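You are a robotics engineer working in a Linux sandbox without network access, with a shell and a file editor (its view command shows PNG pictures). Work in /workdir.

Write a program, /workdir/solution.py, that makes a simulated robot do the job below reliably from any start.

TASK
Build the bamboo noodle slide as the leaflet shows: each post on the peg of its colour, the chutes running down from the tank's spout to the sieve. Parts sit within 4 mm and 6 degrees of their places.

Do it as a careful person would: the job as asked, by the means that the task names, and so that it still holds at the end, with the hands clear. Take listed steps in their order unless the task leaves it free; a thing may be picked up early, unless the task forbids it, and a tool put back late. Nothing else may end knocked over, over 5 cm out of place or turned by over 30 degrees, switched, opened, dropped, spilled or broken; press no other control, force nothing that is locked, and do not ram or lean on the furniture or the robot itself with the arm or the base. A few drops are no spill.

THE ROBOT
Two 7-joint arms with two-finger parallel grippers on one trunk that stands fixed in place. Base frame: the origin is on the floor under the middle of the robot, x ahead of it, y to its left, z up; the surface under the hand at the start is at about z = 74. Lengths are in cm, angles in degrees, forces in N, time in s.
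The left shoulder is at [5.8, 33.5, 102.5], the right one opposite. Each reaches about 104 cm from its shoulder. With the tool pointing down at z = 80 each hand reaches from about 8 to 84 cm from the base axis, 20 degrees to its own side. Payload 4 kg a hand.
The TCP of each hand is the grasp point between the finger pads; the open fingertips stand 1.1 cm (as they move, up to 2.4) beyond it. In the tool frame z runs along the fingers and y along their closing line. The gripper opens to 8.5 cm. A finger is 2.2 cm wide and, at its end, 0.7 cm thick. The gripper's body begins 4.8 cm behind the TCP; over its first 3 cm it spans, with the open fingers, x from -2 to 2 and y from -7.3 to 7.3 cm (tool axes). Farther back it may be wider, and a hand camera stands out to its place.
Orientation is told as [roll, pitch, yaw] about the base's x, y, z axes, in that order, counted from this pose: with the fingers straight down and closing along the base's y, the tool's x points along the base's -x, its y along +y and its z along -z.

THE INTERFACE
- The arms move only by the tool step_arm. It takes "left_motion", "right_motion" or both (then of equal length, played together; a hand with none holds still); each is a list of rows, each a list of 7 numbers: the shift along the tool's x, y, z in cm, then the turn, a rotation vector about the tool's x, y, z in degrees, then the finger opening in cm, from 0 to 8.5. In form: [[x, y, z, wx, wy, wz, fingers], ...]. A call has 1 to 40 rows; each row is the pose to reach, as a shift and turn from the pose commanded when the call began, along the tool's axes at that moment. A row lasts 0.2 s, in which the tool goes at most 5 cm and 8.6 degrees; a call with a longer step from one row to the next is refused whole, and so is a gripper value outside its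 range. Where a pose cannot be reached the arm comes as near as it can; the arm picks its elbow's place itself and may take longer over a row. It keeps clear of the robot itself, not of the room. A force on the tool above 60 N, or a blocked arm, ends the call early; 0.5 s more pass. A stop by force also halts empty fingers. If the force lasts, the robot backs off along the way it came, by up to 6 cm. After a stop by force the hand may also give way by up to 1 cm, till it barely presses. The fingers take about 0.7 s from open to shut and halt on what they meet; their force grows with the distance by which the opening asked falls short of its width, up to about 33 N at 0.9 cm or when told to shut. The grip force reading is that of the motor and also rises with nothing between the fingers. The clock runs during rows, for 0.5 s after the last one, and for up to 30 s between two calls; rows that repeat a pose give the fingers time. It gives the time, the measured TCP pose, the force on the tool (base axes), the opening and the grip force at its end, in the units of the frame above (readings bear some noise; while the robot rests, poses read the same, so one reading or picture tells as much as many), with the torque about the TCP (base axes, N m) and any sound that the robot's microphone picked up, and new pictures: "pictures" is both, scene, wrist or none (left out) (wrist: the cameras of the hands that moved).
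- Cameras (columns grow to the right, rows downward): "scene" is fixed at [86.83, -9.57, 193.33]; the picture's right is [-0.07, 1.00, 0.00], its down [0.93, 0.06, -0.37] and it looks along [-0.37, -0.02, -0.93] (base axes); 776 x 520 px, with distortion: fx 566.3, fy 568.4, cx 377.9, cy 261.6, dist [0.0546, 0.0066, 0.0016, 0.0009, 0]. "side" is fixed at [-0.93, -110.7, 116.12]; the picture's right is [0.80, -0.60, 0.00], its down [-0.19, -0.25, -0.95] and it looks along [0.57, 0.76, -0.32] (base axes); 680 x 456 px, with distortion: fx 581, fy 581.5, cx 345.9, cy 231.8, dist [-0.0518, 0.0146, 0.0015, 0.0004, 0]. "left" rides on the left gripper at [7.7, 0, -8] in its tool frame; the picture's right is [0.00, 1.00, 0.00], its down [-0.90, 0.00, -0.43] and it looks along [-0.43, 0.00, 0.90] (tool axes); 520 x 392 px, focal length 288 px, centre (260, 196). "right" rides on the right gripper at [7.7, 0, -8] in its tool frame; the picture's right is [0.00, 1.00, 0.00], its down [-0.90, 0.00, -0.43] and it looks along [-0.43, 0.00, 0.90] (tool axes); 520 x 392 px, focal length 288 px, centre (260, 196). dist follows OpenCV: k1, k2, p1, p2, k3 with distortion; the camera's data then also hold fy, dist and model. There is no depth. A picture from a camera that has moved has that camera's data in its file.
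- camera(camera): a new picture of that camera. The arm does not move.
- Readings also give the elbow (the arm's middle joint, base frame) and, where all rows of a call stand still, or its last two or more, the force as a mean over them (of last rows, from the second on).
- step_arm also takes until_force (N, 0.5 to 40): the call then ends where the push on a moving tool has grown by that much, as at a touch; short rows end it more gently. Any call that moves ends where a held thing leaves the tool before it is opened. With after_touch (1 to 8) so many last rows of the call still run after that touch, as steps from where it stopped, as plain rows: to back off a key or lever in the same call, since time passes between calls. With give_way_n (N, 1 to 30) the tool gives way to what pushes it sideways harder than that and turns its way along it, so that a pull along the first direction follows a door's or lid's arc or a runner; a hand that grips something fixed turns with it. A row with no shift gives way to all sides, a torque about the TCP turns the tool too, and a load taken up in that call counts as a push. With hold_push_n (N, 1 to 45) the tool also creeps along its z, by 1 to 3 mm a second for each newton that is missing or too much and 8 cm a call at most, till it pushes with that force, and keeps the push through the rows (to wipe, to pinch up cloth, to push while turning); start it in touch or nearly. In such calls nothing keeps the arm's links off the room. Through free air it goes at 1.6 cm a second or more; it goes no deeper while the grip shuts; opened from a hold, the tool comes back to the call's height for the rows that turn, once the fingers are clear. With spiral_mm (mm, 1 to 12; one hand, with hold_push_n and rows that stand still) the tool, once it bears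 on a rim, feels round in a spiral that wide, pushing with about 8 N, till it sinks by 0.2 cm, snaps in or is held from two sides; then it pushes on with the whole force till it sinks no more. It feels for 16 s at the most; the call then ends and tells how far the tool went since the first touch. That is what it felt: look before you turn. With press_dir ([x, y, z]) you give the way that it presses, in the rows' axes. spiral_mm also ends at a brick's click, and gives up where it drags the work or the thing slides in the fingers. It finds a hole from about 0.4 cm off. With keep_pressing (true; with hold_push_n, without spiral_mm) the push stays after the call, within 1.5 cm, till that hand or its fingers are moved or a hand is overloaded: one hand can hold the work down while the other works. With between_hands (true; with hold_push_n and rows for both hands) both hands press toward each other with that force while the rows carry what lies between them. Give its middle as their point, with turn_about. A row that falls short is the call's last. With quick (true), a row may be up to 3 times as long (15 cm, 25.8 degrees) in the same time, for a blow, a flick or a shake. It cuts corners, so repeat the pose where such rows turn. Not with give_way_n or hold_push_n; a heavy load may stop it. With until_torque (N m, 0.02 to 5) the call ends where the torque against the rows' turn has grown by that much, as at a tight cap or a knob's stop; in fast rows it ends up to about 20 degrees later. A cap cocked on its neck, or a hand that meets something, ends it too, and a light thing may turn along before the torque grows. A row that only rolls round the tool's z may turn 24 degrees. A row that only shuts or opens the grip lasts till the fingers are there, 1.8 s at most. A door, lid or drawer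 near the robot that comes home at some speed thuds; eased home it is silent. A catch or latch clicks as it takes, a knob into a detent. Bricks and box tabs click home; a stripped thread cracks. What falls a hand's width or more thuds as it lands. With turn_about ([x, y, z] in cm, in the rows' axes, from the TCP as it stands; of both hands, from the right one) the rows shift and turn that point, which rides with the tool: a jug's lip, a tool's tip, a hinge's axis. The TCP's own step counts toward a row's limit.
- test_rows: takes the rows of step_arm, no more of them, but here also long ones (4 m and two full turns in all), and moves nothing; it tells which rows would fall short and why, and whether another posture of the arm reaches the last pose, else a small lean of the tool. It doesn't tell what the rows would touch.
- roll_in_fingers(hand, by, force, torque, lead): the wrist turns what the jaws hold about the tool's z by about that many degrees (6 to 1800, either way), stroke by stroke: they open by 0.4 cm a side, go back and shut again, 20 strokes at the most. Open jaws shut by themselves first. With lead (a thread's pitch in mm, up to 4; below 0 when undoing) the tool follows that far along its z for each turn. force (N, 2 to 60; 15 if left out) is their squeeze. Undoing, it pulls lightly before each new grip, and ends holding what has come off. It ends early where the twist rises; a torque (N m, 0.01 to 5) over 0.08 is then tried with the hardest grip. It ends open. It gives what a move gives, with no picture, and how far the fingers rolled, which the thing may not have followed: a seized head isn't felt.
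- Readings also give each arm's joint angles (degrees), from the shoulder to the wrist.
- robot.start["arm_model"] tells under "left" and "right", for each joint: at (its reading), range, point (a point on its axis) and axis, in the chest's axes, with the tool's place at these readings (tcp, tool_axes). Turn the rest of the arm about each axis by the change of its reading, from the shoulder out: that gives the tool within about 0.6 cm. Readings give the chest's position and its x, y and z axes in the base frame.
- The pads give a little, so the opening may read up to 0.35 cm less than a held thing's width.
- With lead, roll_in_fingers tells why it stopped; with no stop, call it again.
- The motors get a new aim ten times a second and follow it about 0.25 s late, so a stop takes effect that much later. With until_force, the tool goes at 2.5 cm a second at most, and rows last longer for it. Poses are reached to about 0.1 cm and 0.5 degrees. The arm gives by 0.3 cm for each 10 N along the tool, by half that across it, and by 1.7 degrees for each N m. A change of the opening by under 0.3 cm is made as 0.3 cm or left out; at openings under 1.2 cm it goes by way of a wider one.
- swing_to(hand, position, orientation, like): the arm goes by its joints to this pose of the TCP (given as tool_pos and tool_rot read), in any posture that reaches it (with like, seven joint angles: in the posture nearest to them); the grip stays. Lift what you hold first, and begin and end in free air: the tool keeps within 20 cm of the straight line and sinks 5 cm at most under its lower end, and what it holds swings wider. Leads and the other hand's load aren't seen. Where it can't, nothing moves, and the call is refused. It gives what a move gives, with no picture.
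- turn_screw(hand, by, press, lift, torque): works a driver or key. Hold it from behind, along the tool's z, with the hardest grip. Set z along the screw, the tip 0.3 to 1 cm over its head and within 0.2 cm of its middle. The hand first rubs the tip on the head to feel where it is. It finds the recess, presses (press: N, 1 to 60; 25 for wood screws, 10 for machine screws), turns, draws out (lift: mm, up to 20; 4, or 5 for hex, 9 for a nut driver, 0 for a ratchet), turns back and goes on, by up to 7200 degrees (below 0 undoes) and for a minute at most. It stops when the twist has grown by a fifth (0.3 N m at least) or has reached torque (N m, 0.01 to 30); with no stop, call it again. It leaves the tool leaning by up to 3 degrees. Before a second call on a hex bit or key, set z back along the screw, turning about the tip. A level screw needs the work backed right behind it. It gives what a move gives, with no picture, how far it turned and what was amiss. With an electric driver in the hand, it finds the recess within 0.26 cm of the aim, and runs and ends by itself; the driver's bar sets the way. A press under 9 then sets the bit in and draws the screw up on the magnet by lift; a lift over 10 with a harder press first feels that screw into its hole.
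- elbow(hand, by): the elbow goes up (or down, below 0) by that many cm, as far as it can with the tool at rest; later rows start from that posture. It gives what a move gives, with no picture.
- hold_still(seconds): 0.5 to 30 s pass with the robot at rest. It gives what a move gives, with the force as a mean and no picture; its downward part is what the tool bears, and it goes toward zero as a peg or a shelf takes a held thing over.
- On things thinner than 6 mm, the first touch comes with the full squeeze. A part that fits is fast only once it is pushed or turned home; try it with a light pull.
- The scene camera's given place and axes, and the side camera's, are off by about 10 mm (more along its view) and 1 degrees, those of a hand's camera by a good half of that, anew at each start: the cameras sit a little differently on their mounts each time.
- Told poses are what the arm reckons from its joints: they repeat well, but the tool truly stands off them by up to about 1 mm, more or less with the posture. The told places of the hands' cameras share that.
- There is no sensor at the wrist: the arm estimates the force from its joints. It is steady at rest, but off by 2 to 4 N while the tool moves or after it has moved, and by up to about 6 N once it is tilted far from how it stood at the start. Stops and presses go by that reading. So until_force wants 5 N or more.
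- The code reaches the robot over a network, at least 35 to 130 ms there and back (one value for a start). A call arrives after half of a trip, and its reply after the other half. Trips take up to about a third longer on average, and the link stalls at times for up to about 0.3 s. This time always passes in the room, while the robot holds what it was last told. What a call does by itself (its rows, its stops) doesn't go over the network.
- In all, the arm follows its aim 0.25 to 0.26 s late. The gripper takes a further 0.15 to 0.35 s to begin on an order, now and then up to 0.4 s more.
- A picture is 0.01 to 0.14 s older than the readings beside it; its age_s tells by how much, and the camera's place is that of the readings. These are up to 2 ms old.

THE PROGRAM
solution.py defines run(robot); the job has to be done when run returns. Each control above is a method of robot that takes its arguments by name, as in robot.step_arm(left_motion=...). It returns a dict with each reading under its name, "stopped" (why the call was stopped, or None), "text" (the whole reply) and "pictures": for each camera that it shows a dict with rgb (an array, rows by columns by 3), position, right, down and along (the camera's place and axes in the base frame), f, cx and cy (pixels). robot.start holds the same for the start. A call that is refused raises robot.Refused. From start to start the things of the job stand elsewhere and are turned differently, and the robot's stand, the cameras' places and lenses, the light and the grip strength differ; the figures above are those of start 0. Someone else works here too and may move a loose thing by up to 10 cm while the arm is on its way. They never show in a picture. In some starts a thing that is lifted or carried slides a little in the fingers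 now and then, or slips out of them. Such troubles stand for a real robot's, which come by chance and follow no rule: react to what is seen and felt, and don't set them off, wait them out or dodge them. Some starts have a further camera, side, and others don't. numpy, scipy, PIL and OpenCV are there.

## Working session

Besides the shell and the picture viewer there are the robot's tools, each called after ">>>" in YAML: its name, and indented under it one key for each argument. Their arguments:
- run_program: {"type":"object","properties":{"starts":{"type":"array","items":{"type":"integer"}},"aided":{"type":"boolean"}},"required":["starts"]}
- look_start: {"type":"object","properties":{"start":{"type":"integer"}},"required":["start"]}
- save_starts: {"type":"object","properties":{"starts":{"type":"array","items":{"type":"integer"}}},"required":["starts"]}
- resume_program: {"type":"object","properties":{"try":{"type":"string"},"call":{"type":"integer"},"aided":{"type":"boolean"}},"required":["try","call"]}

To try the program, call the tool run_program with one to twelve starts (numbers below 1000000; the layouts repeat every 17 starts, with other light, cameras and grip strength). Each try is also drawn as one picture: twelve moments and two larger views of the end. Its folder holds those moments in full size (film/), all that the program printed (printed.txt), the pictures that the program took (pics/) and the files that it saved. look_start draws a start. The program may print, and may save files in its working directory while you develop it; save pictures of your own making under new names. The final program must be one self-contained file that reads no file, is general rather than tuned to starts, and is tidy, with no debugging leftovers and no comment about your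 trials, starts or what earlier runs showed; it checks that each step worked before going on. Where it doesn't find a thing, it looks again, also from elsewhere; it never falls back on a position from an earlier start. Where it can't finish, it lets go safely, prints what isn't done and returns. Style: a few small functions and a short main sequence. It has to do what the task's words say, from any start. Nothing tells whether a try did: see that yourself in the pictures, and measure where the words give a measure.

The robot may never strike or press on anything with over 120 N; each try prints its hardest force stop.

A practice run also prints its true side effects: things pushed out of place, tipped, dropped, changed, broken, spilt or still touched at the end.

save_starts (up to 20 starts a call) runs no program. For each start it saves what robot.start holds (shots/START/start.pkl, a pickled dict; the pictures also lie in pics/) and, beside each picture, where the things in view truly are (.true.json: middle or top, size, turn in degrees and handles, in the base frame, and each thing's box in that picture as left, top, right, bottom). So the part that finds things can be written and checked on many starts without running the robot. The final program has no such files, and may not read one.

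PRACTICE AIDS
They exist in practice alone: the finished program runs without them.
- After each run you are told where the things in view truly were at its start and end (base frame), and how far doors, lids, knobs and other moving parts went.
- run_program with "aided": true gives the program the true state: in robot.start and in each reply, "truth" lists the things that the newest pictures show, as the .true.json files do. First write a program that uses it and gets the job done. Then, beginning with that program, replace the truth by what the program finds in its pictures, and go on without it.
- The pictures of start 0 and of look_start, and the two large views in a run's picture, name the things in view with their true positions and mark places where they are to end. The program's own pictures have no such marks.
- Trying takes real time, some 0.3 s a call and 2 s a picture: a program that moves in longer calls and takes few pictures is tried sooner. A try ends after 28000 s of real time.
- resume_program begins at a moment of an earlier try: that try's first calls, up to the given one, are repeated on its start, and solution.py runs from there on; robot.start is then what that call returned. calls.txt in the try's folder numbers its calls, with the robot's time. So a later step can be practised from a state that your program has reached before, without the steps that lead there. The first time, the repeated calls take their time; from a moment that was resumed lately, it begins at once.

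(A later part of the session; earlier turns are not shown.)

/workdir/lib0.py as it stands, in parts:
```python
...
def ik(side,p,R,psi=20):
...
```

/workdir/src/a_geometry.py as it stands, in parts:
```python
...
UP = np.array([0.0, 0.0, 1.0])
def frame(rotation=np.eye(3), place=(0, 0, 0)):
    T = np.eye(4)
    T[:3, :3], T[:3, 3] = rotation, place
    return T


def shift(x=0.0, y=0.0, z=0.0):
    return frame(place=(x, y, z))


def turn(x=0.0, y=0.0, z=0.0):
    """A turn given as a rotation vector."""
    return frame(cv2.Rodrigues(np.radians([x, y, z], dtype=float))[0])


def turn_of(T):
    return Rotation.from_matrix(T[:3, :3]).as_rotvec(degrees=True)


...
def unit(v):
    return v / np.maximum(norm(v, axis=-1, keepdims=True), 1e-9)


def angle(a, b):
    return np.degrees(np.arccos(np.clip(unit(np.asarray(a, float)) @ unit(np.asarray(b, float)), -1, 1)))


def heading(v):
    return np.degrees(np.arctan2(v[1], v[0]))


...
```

View /workdir/v/s2.png

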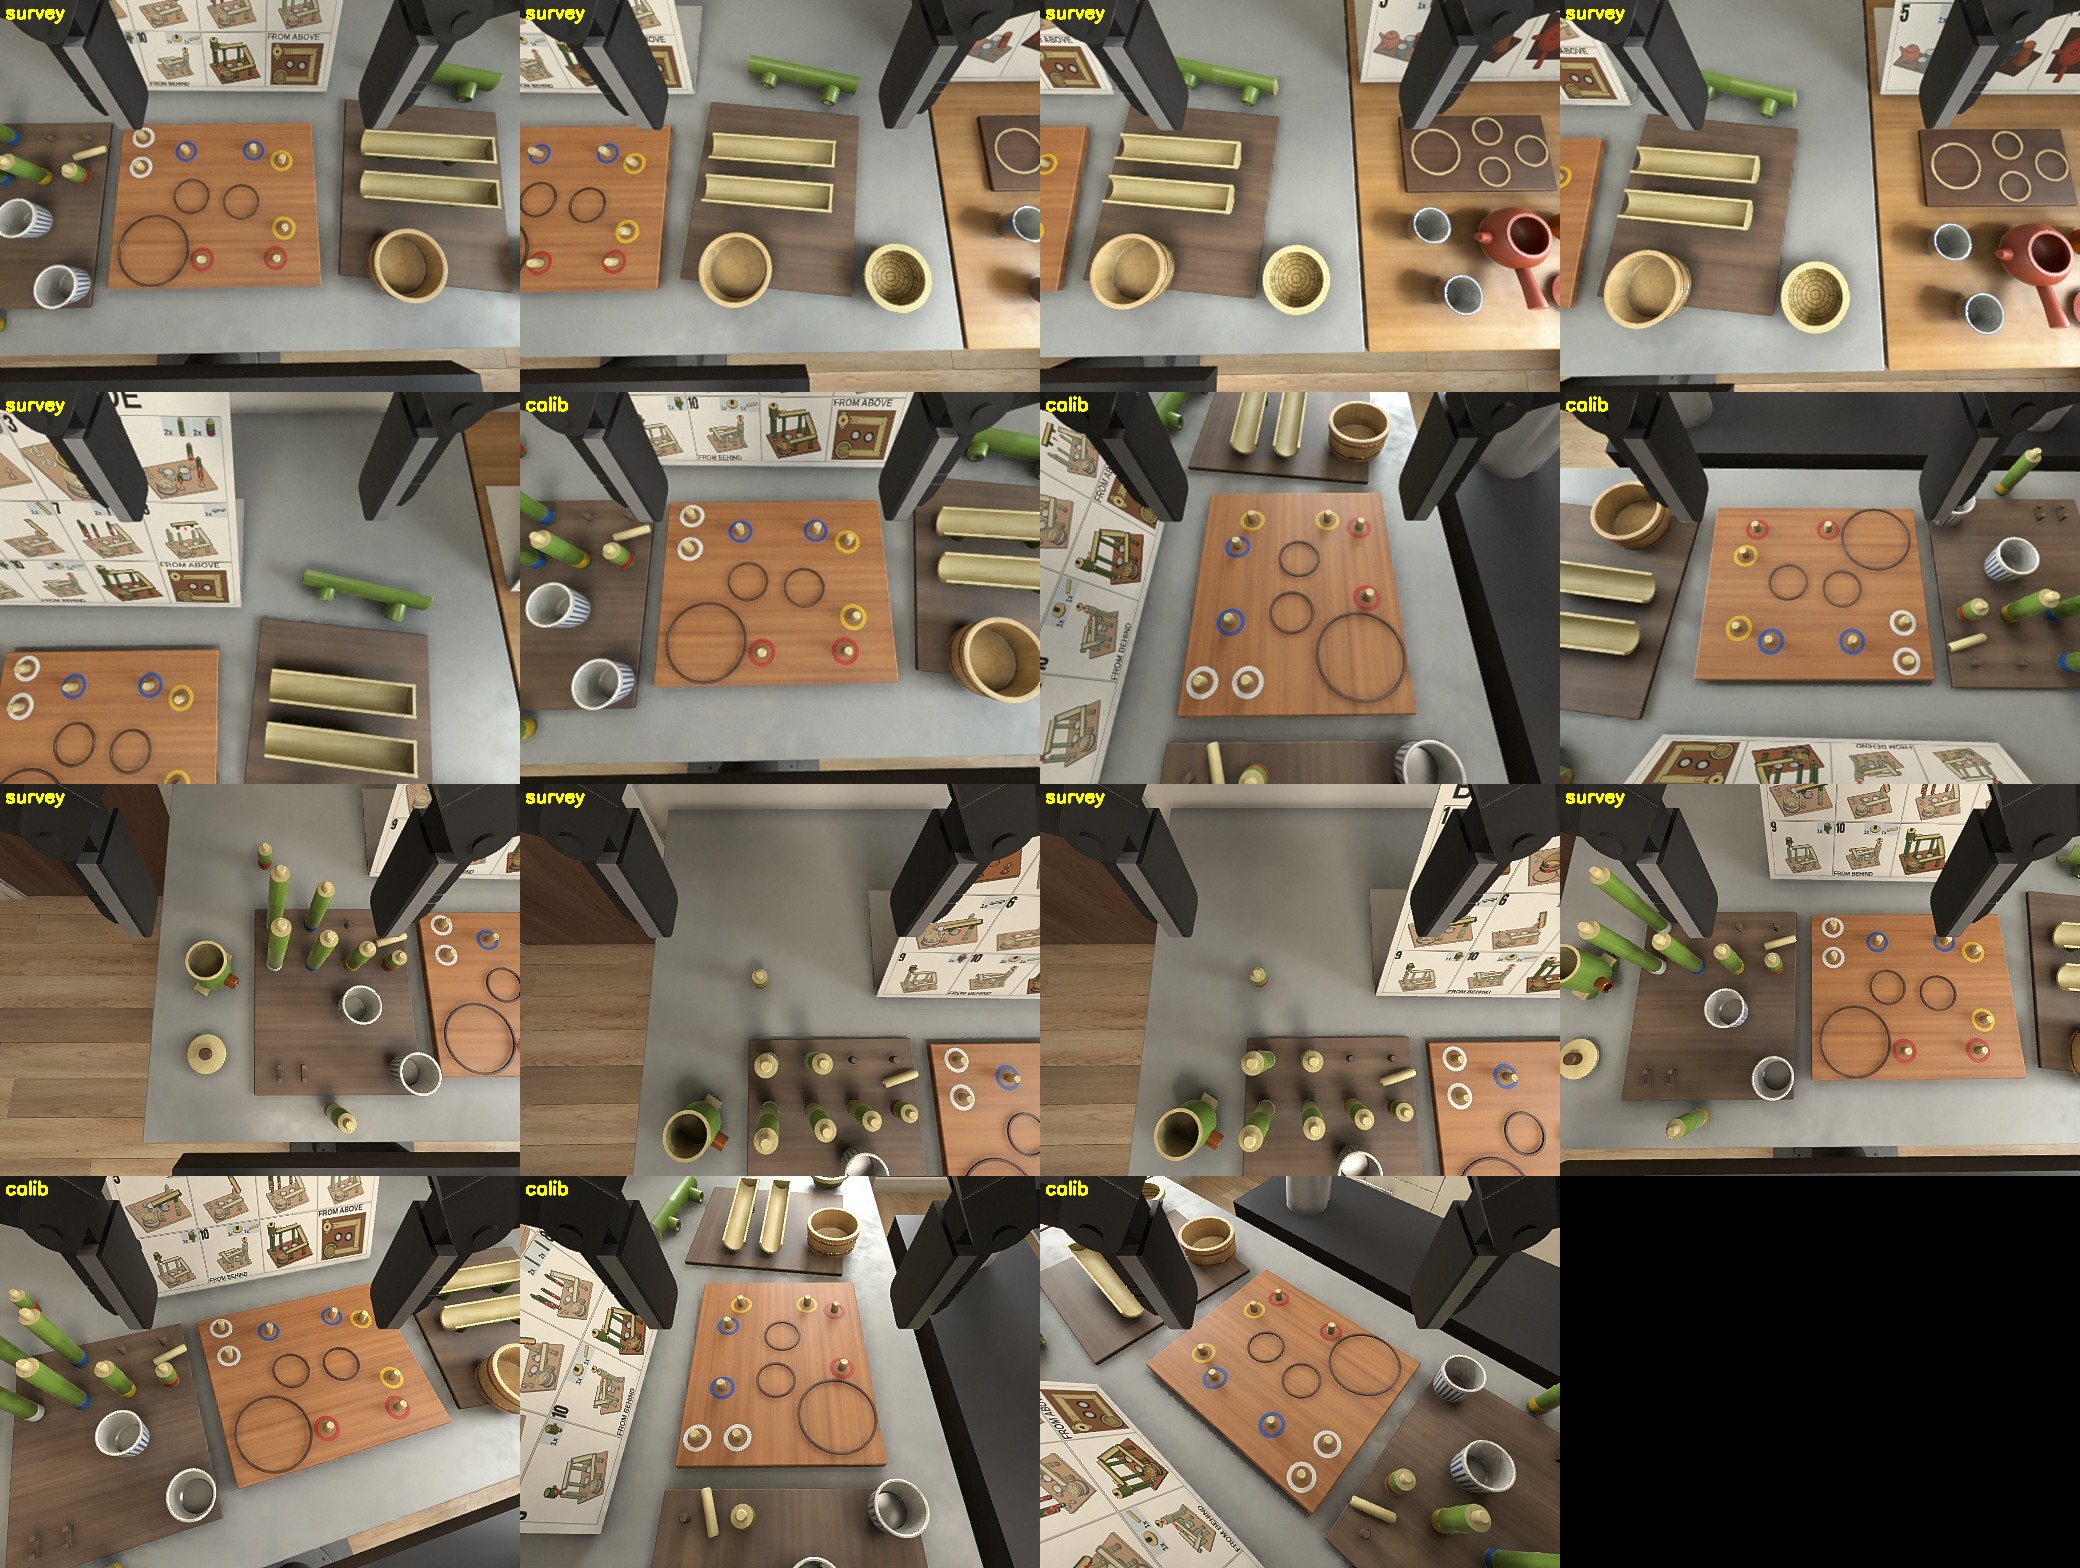

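View /workdir/v/a.png

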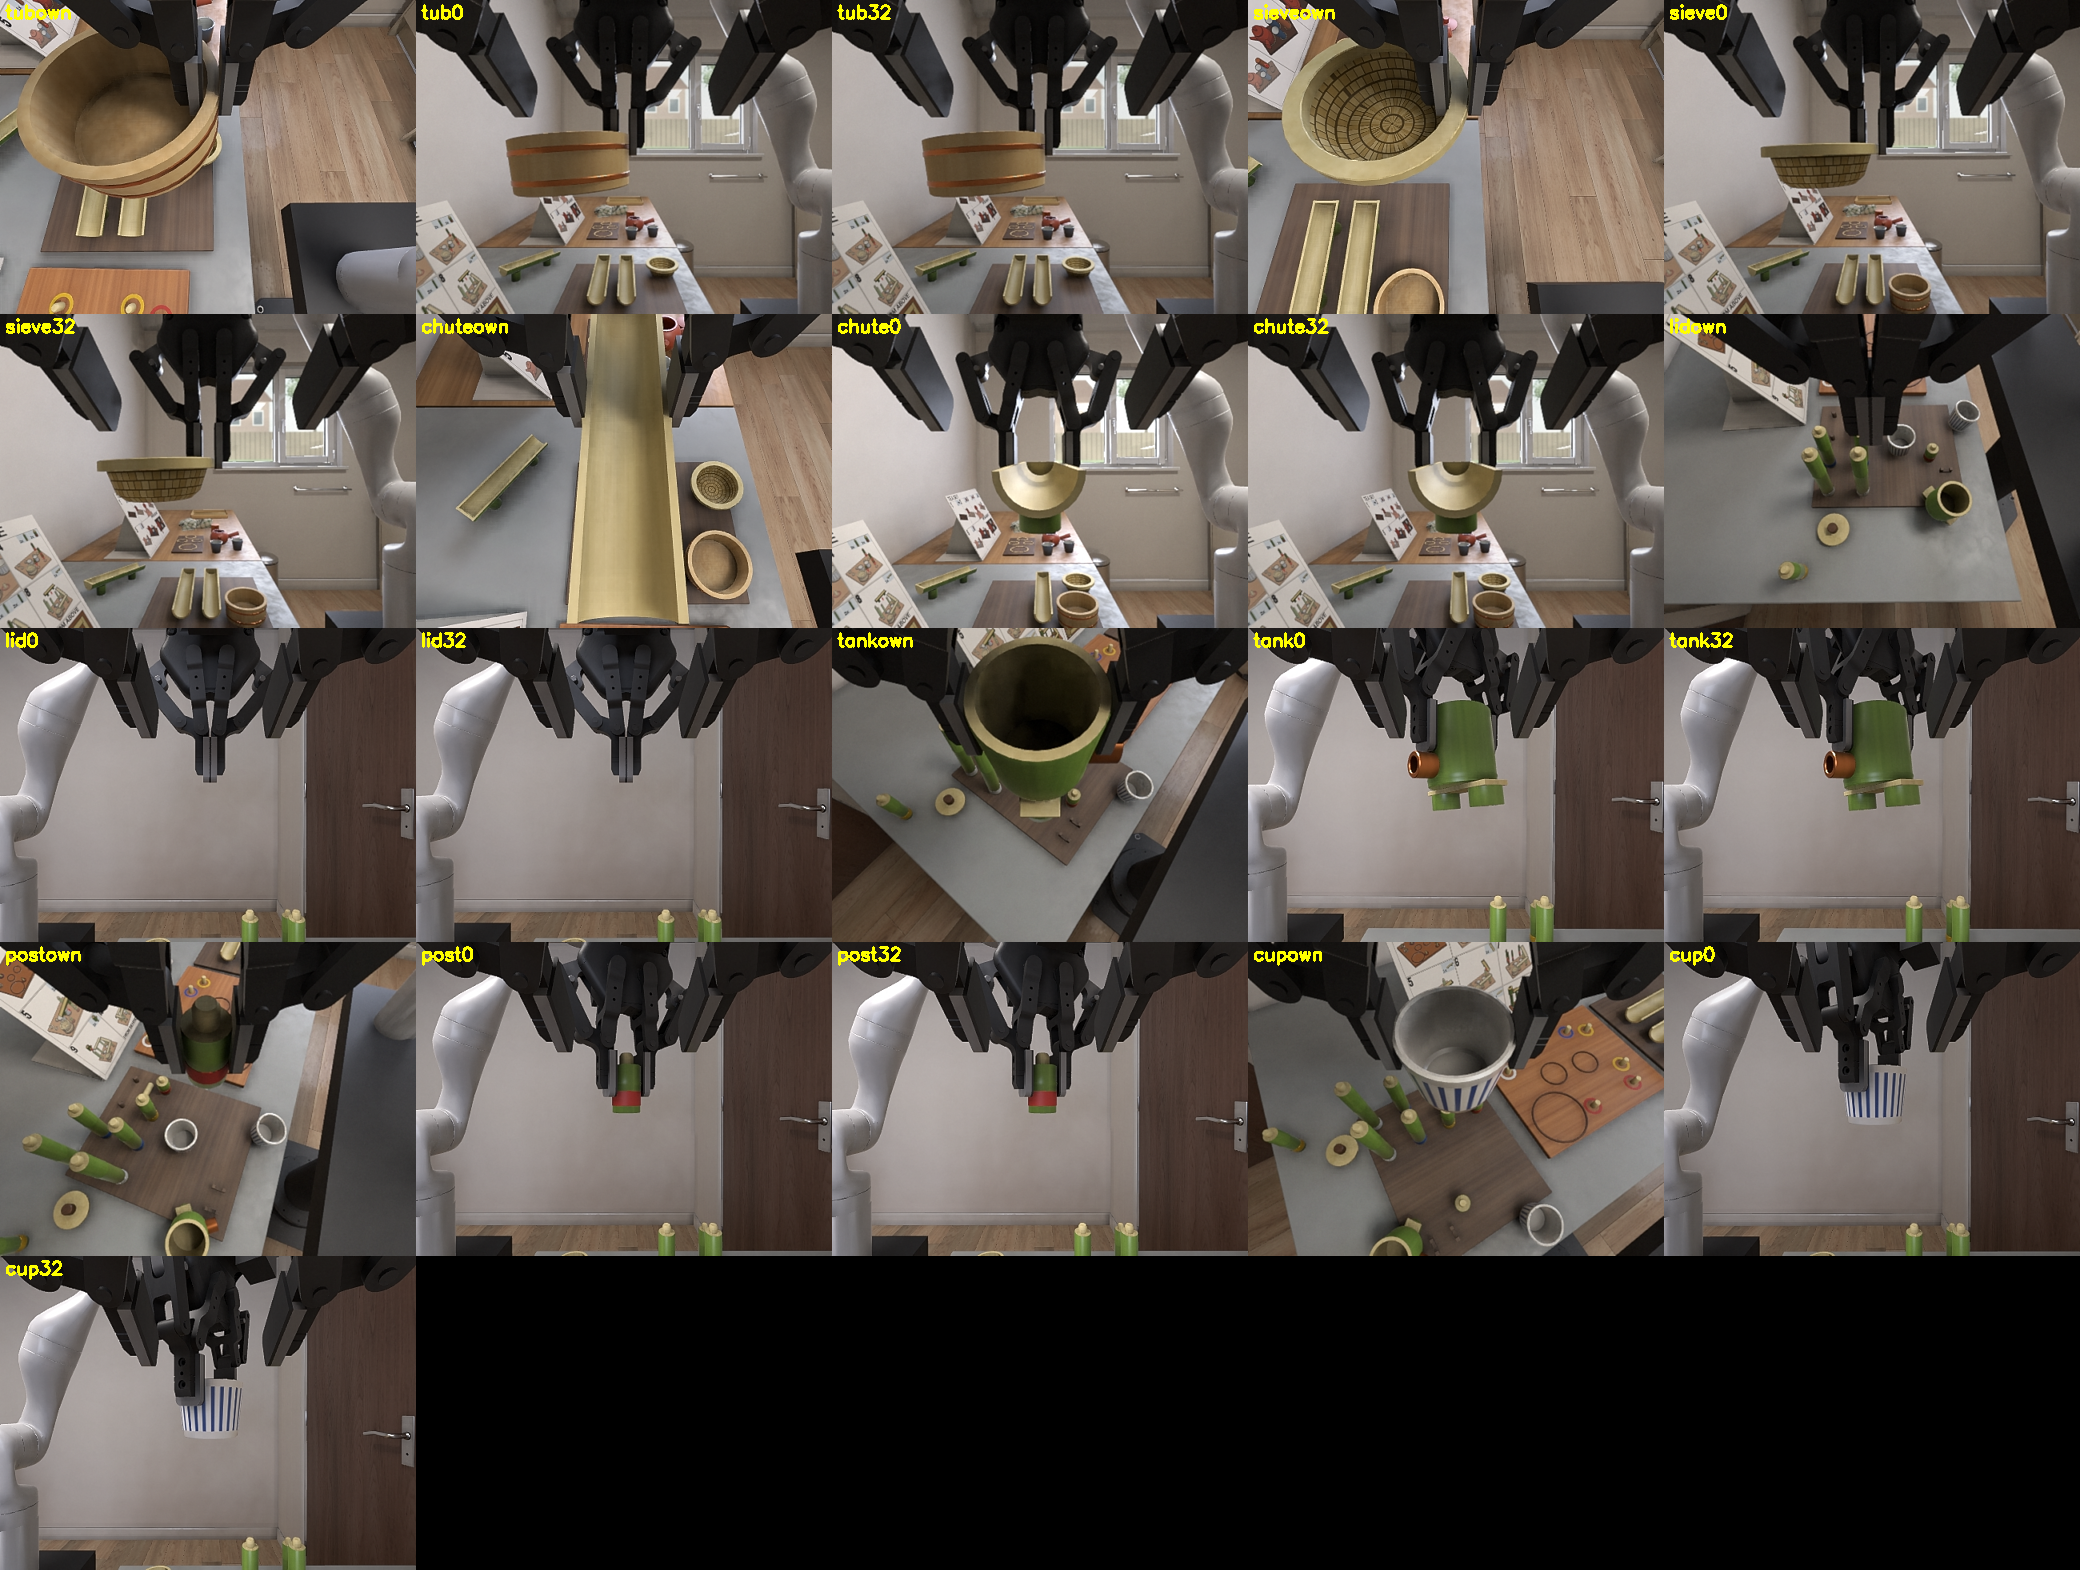

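```bash
cd /workdir && cat > src/d_arm.py <<'EOF'


# ---------------------------------------------------------------- arms

SIDES = {"left": 1, "right": -1}
UPPER_ARM, FOREARM, WRIST_TO_TCP, SWIVEL = 42.08, 31.44, 30.95, np.radians(15)
JOINT_LIMITS = np.array([175, 126, 175, 145, 175, 117, 175])
JOINT_SIGNS = {"left": np.array([-1, 1, 1, 1, 1, 1, 1]), "right": np.array([1, 1, -1, 1, -1, 1, -1])}
FINGERS_DOWN = turn(y=180)


class Trouble(Exception):
    """A step did not go as it should."""


def shoulder(side):
    return np.array([6, 33.5 * SIDES[side], 102.5])


def posture(side, poses):
    """For tool poses: the joint angles with the elbow up, the reach to spare, and the elbow's and wrist's places."""
    wrist = poses[:, :3, 3] - WRIST_TO_TCP * poses[:, :3, 2] - shoulder(side)
    span, n = norm(wrist, axis=1, keepdims=True), unit(wrist)
    along = np.minimum((UPPER_ARM ** 2 - FOREARM ** 2 + span ** 2) / (2 * span), UPPER_ARM - 0.01)
    up = unit(UP - n * n[:, 2:])
    out = np.cos(SWIVEL) * up + np.sin(SWIVEL) * SIDES[side] * np.cross(up, n)
    elbow = along * n + np.sqrt(UPPER_ARM ** 2 - along ** 2) * out
    u, f = unit(elbow), unit(wrist - elbow)
    hinge, level = unit(np.cross(u, f)), unit(np.cross(UP, u))
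    N = np.stack([np.cross(hinge, f), hinge, f], 1) @ poses[:, :3, :3]
    joints = [np.arctan2(u[:, 1], u[:, 0]), np.arccos(u[:, 2]),
              np.arctan2((np.cross(level, hinge) * u).sum(1), (level * hinge).sum(1)), np.arccos((u * f).sum(1)),
              np.arctan2(N[:, 1, 2], N[:, 0, 2]), np.arccos(N[:, 2, 2].clip(-1, 1)), np.arctan2(-N[:, 2, 1], N[:, 2, 0])]
    return (np.degrees(joints).T * JOINT_SIGNS[side], UPPER_ARM + FOREARM - span[:, 0],
            elbow + shoulder(side), wrist + shoulder(side))


def slack(side, poses):
    """How far tool poses keep from the arm's limits, roughly in degrees."""
    joints, spare, _, _ = posture(side, np.asarray(poses))
    return np.minimum(((JOINT_LIMITS - np.abs(joints)) * (1, 1, 1, 1, 0.5, 1, 0.4)).min(1), 6 * spare)


def course_of(side, T, roll=None):
    """A tool pose as place, lean and yaw; the yaw is counted on past a full turn as the last joint's roll is."""
    lean = unit(np.cross(-UP, T[:3, 2])) * angle(-UP, T[:3, 2])
    yaw = heading(-(turn(*-lean) @ T)[:3, 0])
    joints, _, _, wrist = posture(side, T[None])
    rough = heading(wrist[0] - shoulder(side)) + 180 - SIDES[side] * (joints[0, 6] if roll is None else roll)
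    return np.r_[T[:3, 3], lean[:2], yaw + 360 * np.round((rough - yaw) / 360)]


def pose_of(course):
    return shift(*course[:3]) @ turn(*course[3:5]) @ turn(z=course[5]) @ FINGERS_DOWN


def leg(start, end, pace=4.6, eased=True):
    """The poses of the rows that lead from one course to the next, at so many cm a row at the most."""
    gap = end - start
    rows = max(norm(gap[:3]) / pace, norm(gap[3:]) / 8.0, 1)
    s = np.linspace(0, 1, int(np.ceil(rows)) + 1)[1:]
    if eased and rows > 1:
        count = int(np.ceil(rows)) + 2
        speed = np.minimum(np.minimum(np.arange(count), np.arange(count)[::-1]) + 1, 3)
        s = np.cumsum(speed) / speed.sum()
    return [pose_of(start + k * gap) for k in s]


class Hand:
    def __init__(self, robot, side):
        self.robot, self.side, self.reading, self.opening = robot, side, robot.start, 8.5
        self.mount = np.eye(4)

    def read(self, name):
        return self.reading[f"{self.side}_{name}"]

    @property
    def pose(self):
        turned = Rotation.from_euler("xyz", self.read("tool_rot"), degrees=True).as_matrix()
        return frame(turned, self.read("tool_pos")) @ FINGERS_DOWN

    @property
    def course(self):
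        return course_of(self.side, self.pose, self.read("joint angles")[6])

    def play(self, poses, **options):
        """Runs through the poses; tells why the arm stopped early, if it did."""
        for first in range(0, len(poses), 40):
            steps = inv(self.pose) @ poses[first:first + 40]
            rows = [[*step[:3, 3].tolist(), *turn_of(step).tolist(), float(self.opening)] for step in steps]
            self.reading = self.robot.step_arm(**{f"{self.side}_motion": rows}, **options)
            if self.reading["stopped"]:
                return self.reading["stopped"]
        return None

    def go(self, T, pace=4.6, **options):
        """Goes straight to a pose."""
        return self.play(leg(self.course, course_of(self.side, T), pace), **options)
EOF
cat > /tmp/t.py <<'EOF'
exec(open('src/a_geometry.py').read());exec(open('src/d_arm.py').read())
import lib0
rng=np.random.default_rng(0)
for side in SIDES:
    for k in range(3):
        c=np.r_[rng.uniform(35,55),rng.uniform(-20,20),rng.uniform(80,100),rng.uniform(-30,30,2),rng.uniform(0,360)]
        T=pose_of(c)
        print(np.round(posture(side,T[None])[0][0]),np.round(lib0.ik(side,T[:3,3],T[:3,:3],15)),np.round(c),np.round(course_of(side,T)),slack(side,[T]))
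EOF
PYTHONPATH=. python3 /tmp/t.py; python3 -c "
import pickle,numpy as np
for s in range(17):
    d=pickle.load(open(f'shots/{s}/start.pkl','rb'))
    print(s,d['left_tool_pos'],d['left_tool_rot'],d['left_joint angles'][6],d['right_tool_pos'],d['right_tool_rot'],d['right_joint angles'][6],d['chest position'])
c=d['pictures']['left'];print({k:v for k,v in c.items() if k!='rgb'})
"
```

```text
0 [47.8, 25.88, 106.13] [0.0, -0.1, 0.0] 153.7 [53.63, -8.78, 102.28] [0.0, -0.1, 0.0] 140.4 [-0.01, 0.02, 102.48]
1 [47.65, 26.11, 104.87] [0.0, 0.0, 0.1] 163.5 [48.45, -24.64, 106.32] [0.0, -0.1, 0.0] 144.3 [0.01, -0.0, 102.48]
2 [49.05, 57.05, 104.54] [0.0, 0.0, 0.0] -138.7 [37.51, -3.43, 104.42] [0.0, -0.1, 0.2] 135.5 [-0.01, 0.0, 102.5]
3 [49.12, 23.3, 104.52] [0.0, 0.2, 0.0] 154.0 [44.33, -11.84, 109.57] [0.0, 0.1, 0.1] 141.4 [-0.01, -0.03, 102.47]
4 [44.13, 44.54, 106.28] [0.0, -0.1, 0.0] -150.1 [37.38, -4.21, 109.23] [0.0, 0.0, 0.0] 137.8 [-0.01, -0.01, 102.48]
5 [49.69, 21.99, 103.3] [0.0, 0.0, 0.0] 154.8 [44.47, -11.76, 104.21] [0.0, 0.0, 0.0] 140.1 [0.02, 0.01, 102.48]
6 [41.8, 19.12, 107.86] [0.0, 0.0, 0.0] 151.6 [42.69, -17.02, 109.18] [0.0, 0.0, 0.0] 144.5 [-0.01, -0.0, 102.48]
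7 [43.33, 46.6, 109.88] [0.0, -0.1, 0.1] -149.2 [37.58, -1.66, 100.01] [0.0, 0.0, 0.0] 134.3 [0.02, -0.0, 102.48]
8 [51.1, 26.97, 100.04] [0.0, 0.0, 0.0] 152.5 [50.84, -19.24, 99.35] [0.0, 0.0, 0.0] 140.6 [-0.0, -0.01, 102.49]
9 [50.87, 19.12, 99.5] [0.0, -0.1, 0.0] 144.7 [42.97, -16.31, 108.16] [-0.1, 0.0, 0.0] 143.3 [-0.0, -0.01, 102.47]
10 [44.17, 12.8, 108.5] [0.0, 0.0, 0.0] 141.1 [50.54, -19.98, 99.05] [0.0, -0.1, 0.0] 141.9 [-0.01, -0.01, 102.48]
11 [52.17, 15.25, 102.44] [0.0, -0.1, 0.0] 143.5 [42.07, -18.58, 107.02] [0.1, -0.1, 0.1] 145.7 [-0.02, -0.0, 102.49]
12 [45.99, 28.86, 102.38] [0.0, 0.1, 0.1] 145.3 [52.18, -15.2, 100.0] [0.2, 0.0, 0.1] 141.7 [0.0, -0.0, 102.48]
13 [51.17, 36.26, 105.8] [0.0, -0.1, 0.0] -150.5 [44.01, -13.23, 107.64] [0.0, -0.1, 0.0] 140.1 [0.0, 0.01, 102.48]
14 [50.78, 19.17, 99.67] [0.0, 0.0, 0.1] 144.9 [49.13, -23.29, 99.79] [0.0, -0.1, -0.1] 141.1 [-0.0, -0.0, 102.47]
15 [44.85, 10.19, 106.51] [0.0, -0.1, 0.0] 141.8 [46.19, -28.66, 102.21] [0.0, 0.0, 0.0] 134.5 [-0.02, 0.0, 102.47]
16 [50.1, 21.0, 101.23] [0.0, 0.0, 0.0] 148.7 [50.81, -19.27, 100.18] [0.0, 0.1, 0.1] 142.8 [-0.01, 0.01, 102.49]
{'position': array([ 42.36,  21.07, 109.32]), 'right': array([ 9.e-04,  1.e+00, -7.e-04]), 'down': array([ 9.027e-01, -4.000e-04,  4.304e-01]), 'along': array([ 0.4304, -0.001 , -0.9027]), 'f': 288.3, 'cx': 260.0, 'cy': 196.0, 'age_s': 0.039}Traceback (most recent call last):
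  File "/tmp/t.py", line 1, in <module>
    exec(open('src/a_geometry.py').read());exec(open('src/d_arm.py').read())
    ~~~~^^^^^^^^^^^^^^^^^^^^^^^^^^^^^^^^^^
  File "<string>", line 8, in <module>
ModuleNotFoundError: No module named 'cv2'
```

```bash
cd /workdir && echo $PYTHONPATH; mkdir -p dev && cp /tmp/t.py t.py && python3 t.py; nproc; free -m
```

```text
[  19.   56.  -18.   75.  -24.   54. -163.] [  19.   56.  -18.   75.  -24.   54. -163.] [ 48.  -9.  81. -29.  19. 329.] [ 48.  -9.  81. -29.  19. 329.] [4.65307254]
[ 29.  54. -18.  57.  20. 103. 134.] [ 29.  54. -18.  57.  20. 103. 134.] [47.  9. 91. 26. 19.  1.] [47.  9. 91. 26. 19.  1.] [13.81752923]
2
               total        used        free      shared  buff/cache   available
Mem:            3984         314        3574          13         314        3670
Swap:              0           0           0AttributeError: 'NoneType' object has no attribute 'rint'

The above exception was the direct cause of the following exception:

Traceback (most recent call last):
  File "/workdir/t.py", line 8, in <module>
    print(np.round(posture(side,T[None])[0][0]),np.round(lib0.ik(side,T[:3,3],T[:3,:3],15)),np.round(c),np.round(course_of(side,T)),slack(side,[T]))
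                                                ~~~~~~~~^^^^^^^^^^^^^^^^^^^^^^^^^^^^^^^^^^^
TypeError: loop of ufunc does not support argument 0 of type NoneType which has no callable rint method
```

```bash
cd /workdir && rm t.py && cat > dev/survey0.py <<'EOF'

import pickle
def viewpoint(place, yaw, off):
    return shift(*place) @ turn(z=yaw) @ turn(y=25.6 - off) @ FINGERS_DOWN @ shift(-7.7, 0, 8)
SURVEY={'right':[(48,-5,-90),(62,-25,-90),(40,-42,-90),(60,-60,-90),(42,-74,90),(62,-52,90),(44,-34,90)],
 'left':[(42,24,90),(60,8,90),(42,-8,90),(46,2,-90),(62,18,-90),(40,32,-90),(60,44,-90)]}
def swivel(h):
    S=shoulder(h.side);T=h.pose;n=unit(T[:3,3]-30.95*T[:3,2]-S);up=unit(UP-n*n[2]);e=np.array(h.read('elbow'))-S
    return round(np.degrees(np.arctan2(e@np.cross(up,n)*SIDES[h.side],e@up)))
def run(robot):
    H={s:Hand(robot,s) for s in SIDES};log=[];txt=open('log.txt','w')
    def go(h,T):
        st=h.go(T);e=inv(T)@h.pose
        print(h.side,np.round(T[:3,3]),'sl',slack(h.side,[T]).round(),'err',norm(e[:3,3]).round(2),norm(turn_of(e)).round(2),'sw',swivel(h),np.round(h.read('joint angles')),np.round(posture(h.side,T[None])[0][0]),h.read('elbow'),h.reading['time_s'],st,file=txt,flush=True)
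    def park(h): go(h,pose_of(np.r_[32,55*SIDES[h.side],108,0,0,180-90*SIDES[h.side]+(0 if h.side=='left' else -45)+(45 if h.side=='left' else 0)]))
    def shot(h):
        o=robot.camera(camera=h.side);log.append((h.side,o['pictures'][h.side],{k:v for k,v in h.reading.items() if k not in('pictures','truth','text')},o.get('truth')))
    tr=robot.start['truth'];tr=tr['things'] if isinstance(tr,dict) else tr
    b=[t for t in tr if 'base' in t['name']][0]['centre']
    for h in H.values(): go(h,shift(z=108-h.pose[2,3])@h.pose)
    park(H['left'])
    for s in('right','left'):
        h=H[s]
        for x,y,yaw in SURVEY[s]:
            go(h,viewpoint((x,y,117),yaw,12));shot(h)
        for yaw,dx,dy in((90,0,-10),(180,9,0)) if s=='right' else((-90,-3,16),(140,5,4)):
            go(h,viewpoint((b[0]+dx,b[1]+dy,105),yaw,25));shot(h)
        go(h,shift(z=108-h.pose[2,3])@h.pose)
        park(h)
    pickle.dump(log,open('exp.pkl','wb'))
EOF
cat src/a_geometry.py src/d_arm.py dev/survey0.py > solution.py; python3 - <<'EOF'
exec(open('solution.py').read())
for s in SIDES:
    for x,y,yaw in SURVEY[s]:
        T=viewpoint((x,y,117),yaw,12);print(s,T[:3,3].round(),slack(s,[T]).round(),posture(s,T[None])[0].round())
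    for b in((42,-8.5),(52.4,-29),(52,-14)):
        for yaw,dx,dy in((90,0,-10),(180,9,0)) if s=='right' else((-90,-3,16),(140,5,4)):
            T=viewpoint((b[0]+dx,b[1]+dy,105),yaw,25);print(s,T[:3,3].round(),slack(s,[T]).round(),posture(s,T[None])[0].round())
import json;print(json.load(open('shots/0/pics/000_scene.true.json')) if 0 else '')
EOF
ls shots/0 shots/0/pics; head -c 600 shots/0/pics/*scene.true.json
```

```text
left [ 42.  30. 107.] [36.] [[-54.  12. -59.  95.  -3.  77.  86.]]
left [ 60.  14. 107.] [30.] [[  3.  36. -22.  54.  -0.  87.  69.]]
left [ 42.  -2. 107.] [44.] [[ 18.  23. -32.  77.   3.  73.  43.]]
left [ 46.  -4. 107.] [8.] [[  42.   43.  -19.   40.   21.  109. -142.]]
left [ 62.  12. 107.] [5.] [[  23.   51.  -17.   25.   26.  112. -117.]]
left [ 40.  26. 107.] [19.] [[ -22.   13.  -56.   94.   22.   87. -127.]]
left [ 60.  38. 107.] [24.] [[  -9.   34.  -23.   58.   26.   93. -101.]]
left [39. -0. 97.] [11.] [[  27.   28.  -29.   87.   15.   69. -149.]]
left [41.  0. 97.] [49.] [[ 25.  29. -28.  86.  14.  68. -16.]]
left [ 49. -21.  97.] [-3.] [[  51.   69.  -15.    3.   15.  109. -142.]]
left [ 52. -20.  97.] [-6.] [[ 49.  69. -15.   3.  15. 108. -10.]]
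left [49. -6. 97.] [13.] [[  33.   42.  -21.   61.   14.   80. -141.]]
left [51. -5. 97.] [37.] [[ 31.  43. -20.  59.  14.  80.  -9.]]
right [ 48. -11. 107.] [41.] [[ -2.  21. -34.  80.  -0.  76.  61.]]
right [ 62. -31. 107.] [25.] [[-14.  37. -21.  52.  -1.  92.  86.]]
right [ 40. -48. 107.] [25.] [[-65.  16. -44.  88.  -1.  85. 112.]]
right [ 60. -66. 107.] [-12.] [[-36.  61. -15.   3.   2. 123. 119.]]
right [ 42. -68. 107.] [40.] [[-59.  22. -33.  79.  24.  77. -66.]]
right [ 62. -46. 107.] [24.] [[-15.  37. -21.  52.  26.  93. -91.]]
right [ 44. -28. 107.] [21.] [[ -16.   16.  -45.   89.   23.   87. -121.]]
right [ 42. -11.  97.] [15.] [[   8.   23.  -34.   96.   15.   65. -137.]]
right [43. -8. 97.] [51.] [[ 12.  25. -32.  93.  15.  66. -48.]]
right [ 52. -31.  97.] [28.] [[ -17.   27.  -30.   89.   15.   68. -106.]]
right [ 54. -29.  97.] [49.] [[-13.  29. -28.  87.  14.  68. -18.]]
right [ 52. -16.  97.] [21.] [[   4.   30.  -27.   83.   15.   70. -123.]]
right [ 53. -14.  97.] [46.] [[  7.  32. -26.  80.  15.  71. -34.]]

shots/0:
pics
start.pkl

shots/0/pics:
000_left.json
000_left.png
000_left.true.json
000_right.json
000_right.png
000_right.true.json
000_scene.json
000_scene.png
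000_scene.true.json
000_side.json
000_side.png
000_side.true.json
{"time_s": 0.0, "things": [{"name": "noodle slide base", "centre": [48.6, -19.4, 75.7], "size": [31.6, 26.4, 3.4], "yaw": -91.0, "tilt": 0, "foot_top_z": [74.0, 77.4], "box": [271, 225, 425, 350]}, {"name": "red-banded bamboo post", "centre": [51.0, 3.0, 77.3], "size": [2.4, 2.4, 5.0], "yaw": -90.0, "tilt": 0, "foot_top_z": [74.8, 79.8], "box": [448, 289, 461, 305]}, {"name": "red-banded bamboo post", "centre": [37.2, 14.3, 77.3], "size": [2.4, 2.4, 5.0], "yaw": -138.0, "tilt": 0, "foot_top_z": [74.8, 79.8], "box": [499, 231, 513, 248]}, {"name": "yellow-banded bamboo post", "centre": [51.0, 9
```

```bash
cd /workdir && sed -i 's/(60,-60,-90)/(55,-54,-90)/; s/((-90,-3,16),(140,5,4))/((-90,-6,21),(215,4,14))/' dev/survey0.py && cat src/a_geometry.py src/d_arm.py dev/survey0.py > solution.py; python3 - <<'EOF'
exec(open('solution.py').read())
for s in ['left']:
    for b in((42,-8.5),(52.4,-29),(52,-14)):
        for yaw,dx,dy in((-90,-6,21),(215,4,14)):
            T=viewpoint((b[0]+dx,b[1]+dy,105),yaw,25);print(s,T[:3,3].round(),slack(s,[T]).round(),posture(s,T[None])[0].round())
print(slack('right',[viewpoint((55,-54,117),-90,12)]))
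EOF
```

```text
left [36.  5. 97.] [11.] [[  18.   22.  -36.   98.   15.   65. -148.]]
left [40.  1. 97.] [33.] [[ 25.  28. -29.  89.  15.  68. -92.]]
left [ 46. -16.  97.] [11.] [[  45.   51.  -18.   42.   14.   89. -147.]]
left [ 50. -19.  97.] [1.] [[ 50.  67. -15.   7.  15. 106. -86.]]
left [46. -1. 97.] [13.] [[  27.   35.  -24.   75.   15.   73. -142.]]
left [50. -4. 97.] [36.] [[ 31.  41. -21.  62.  15.  78. -85.]]
[13.45469498]
```

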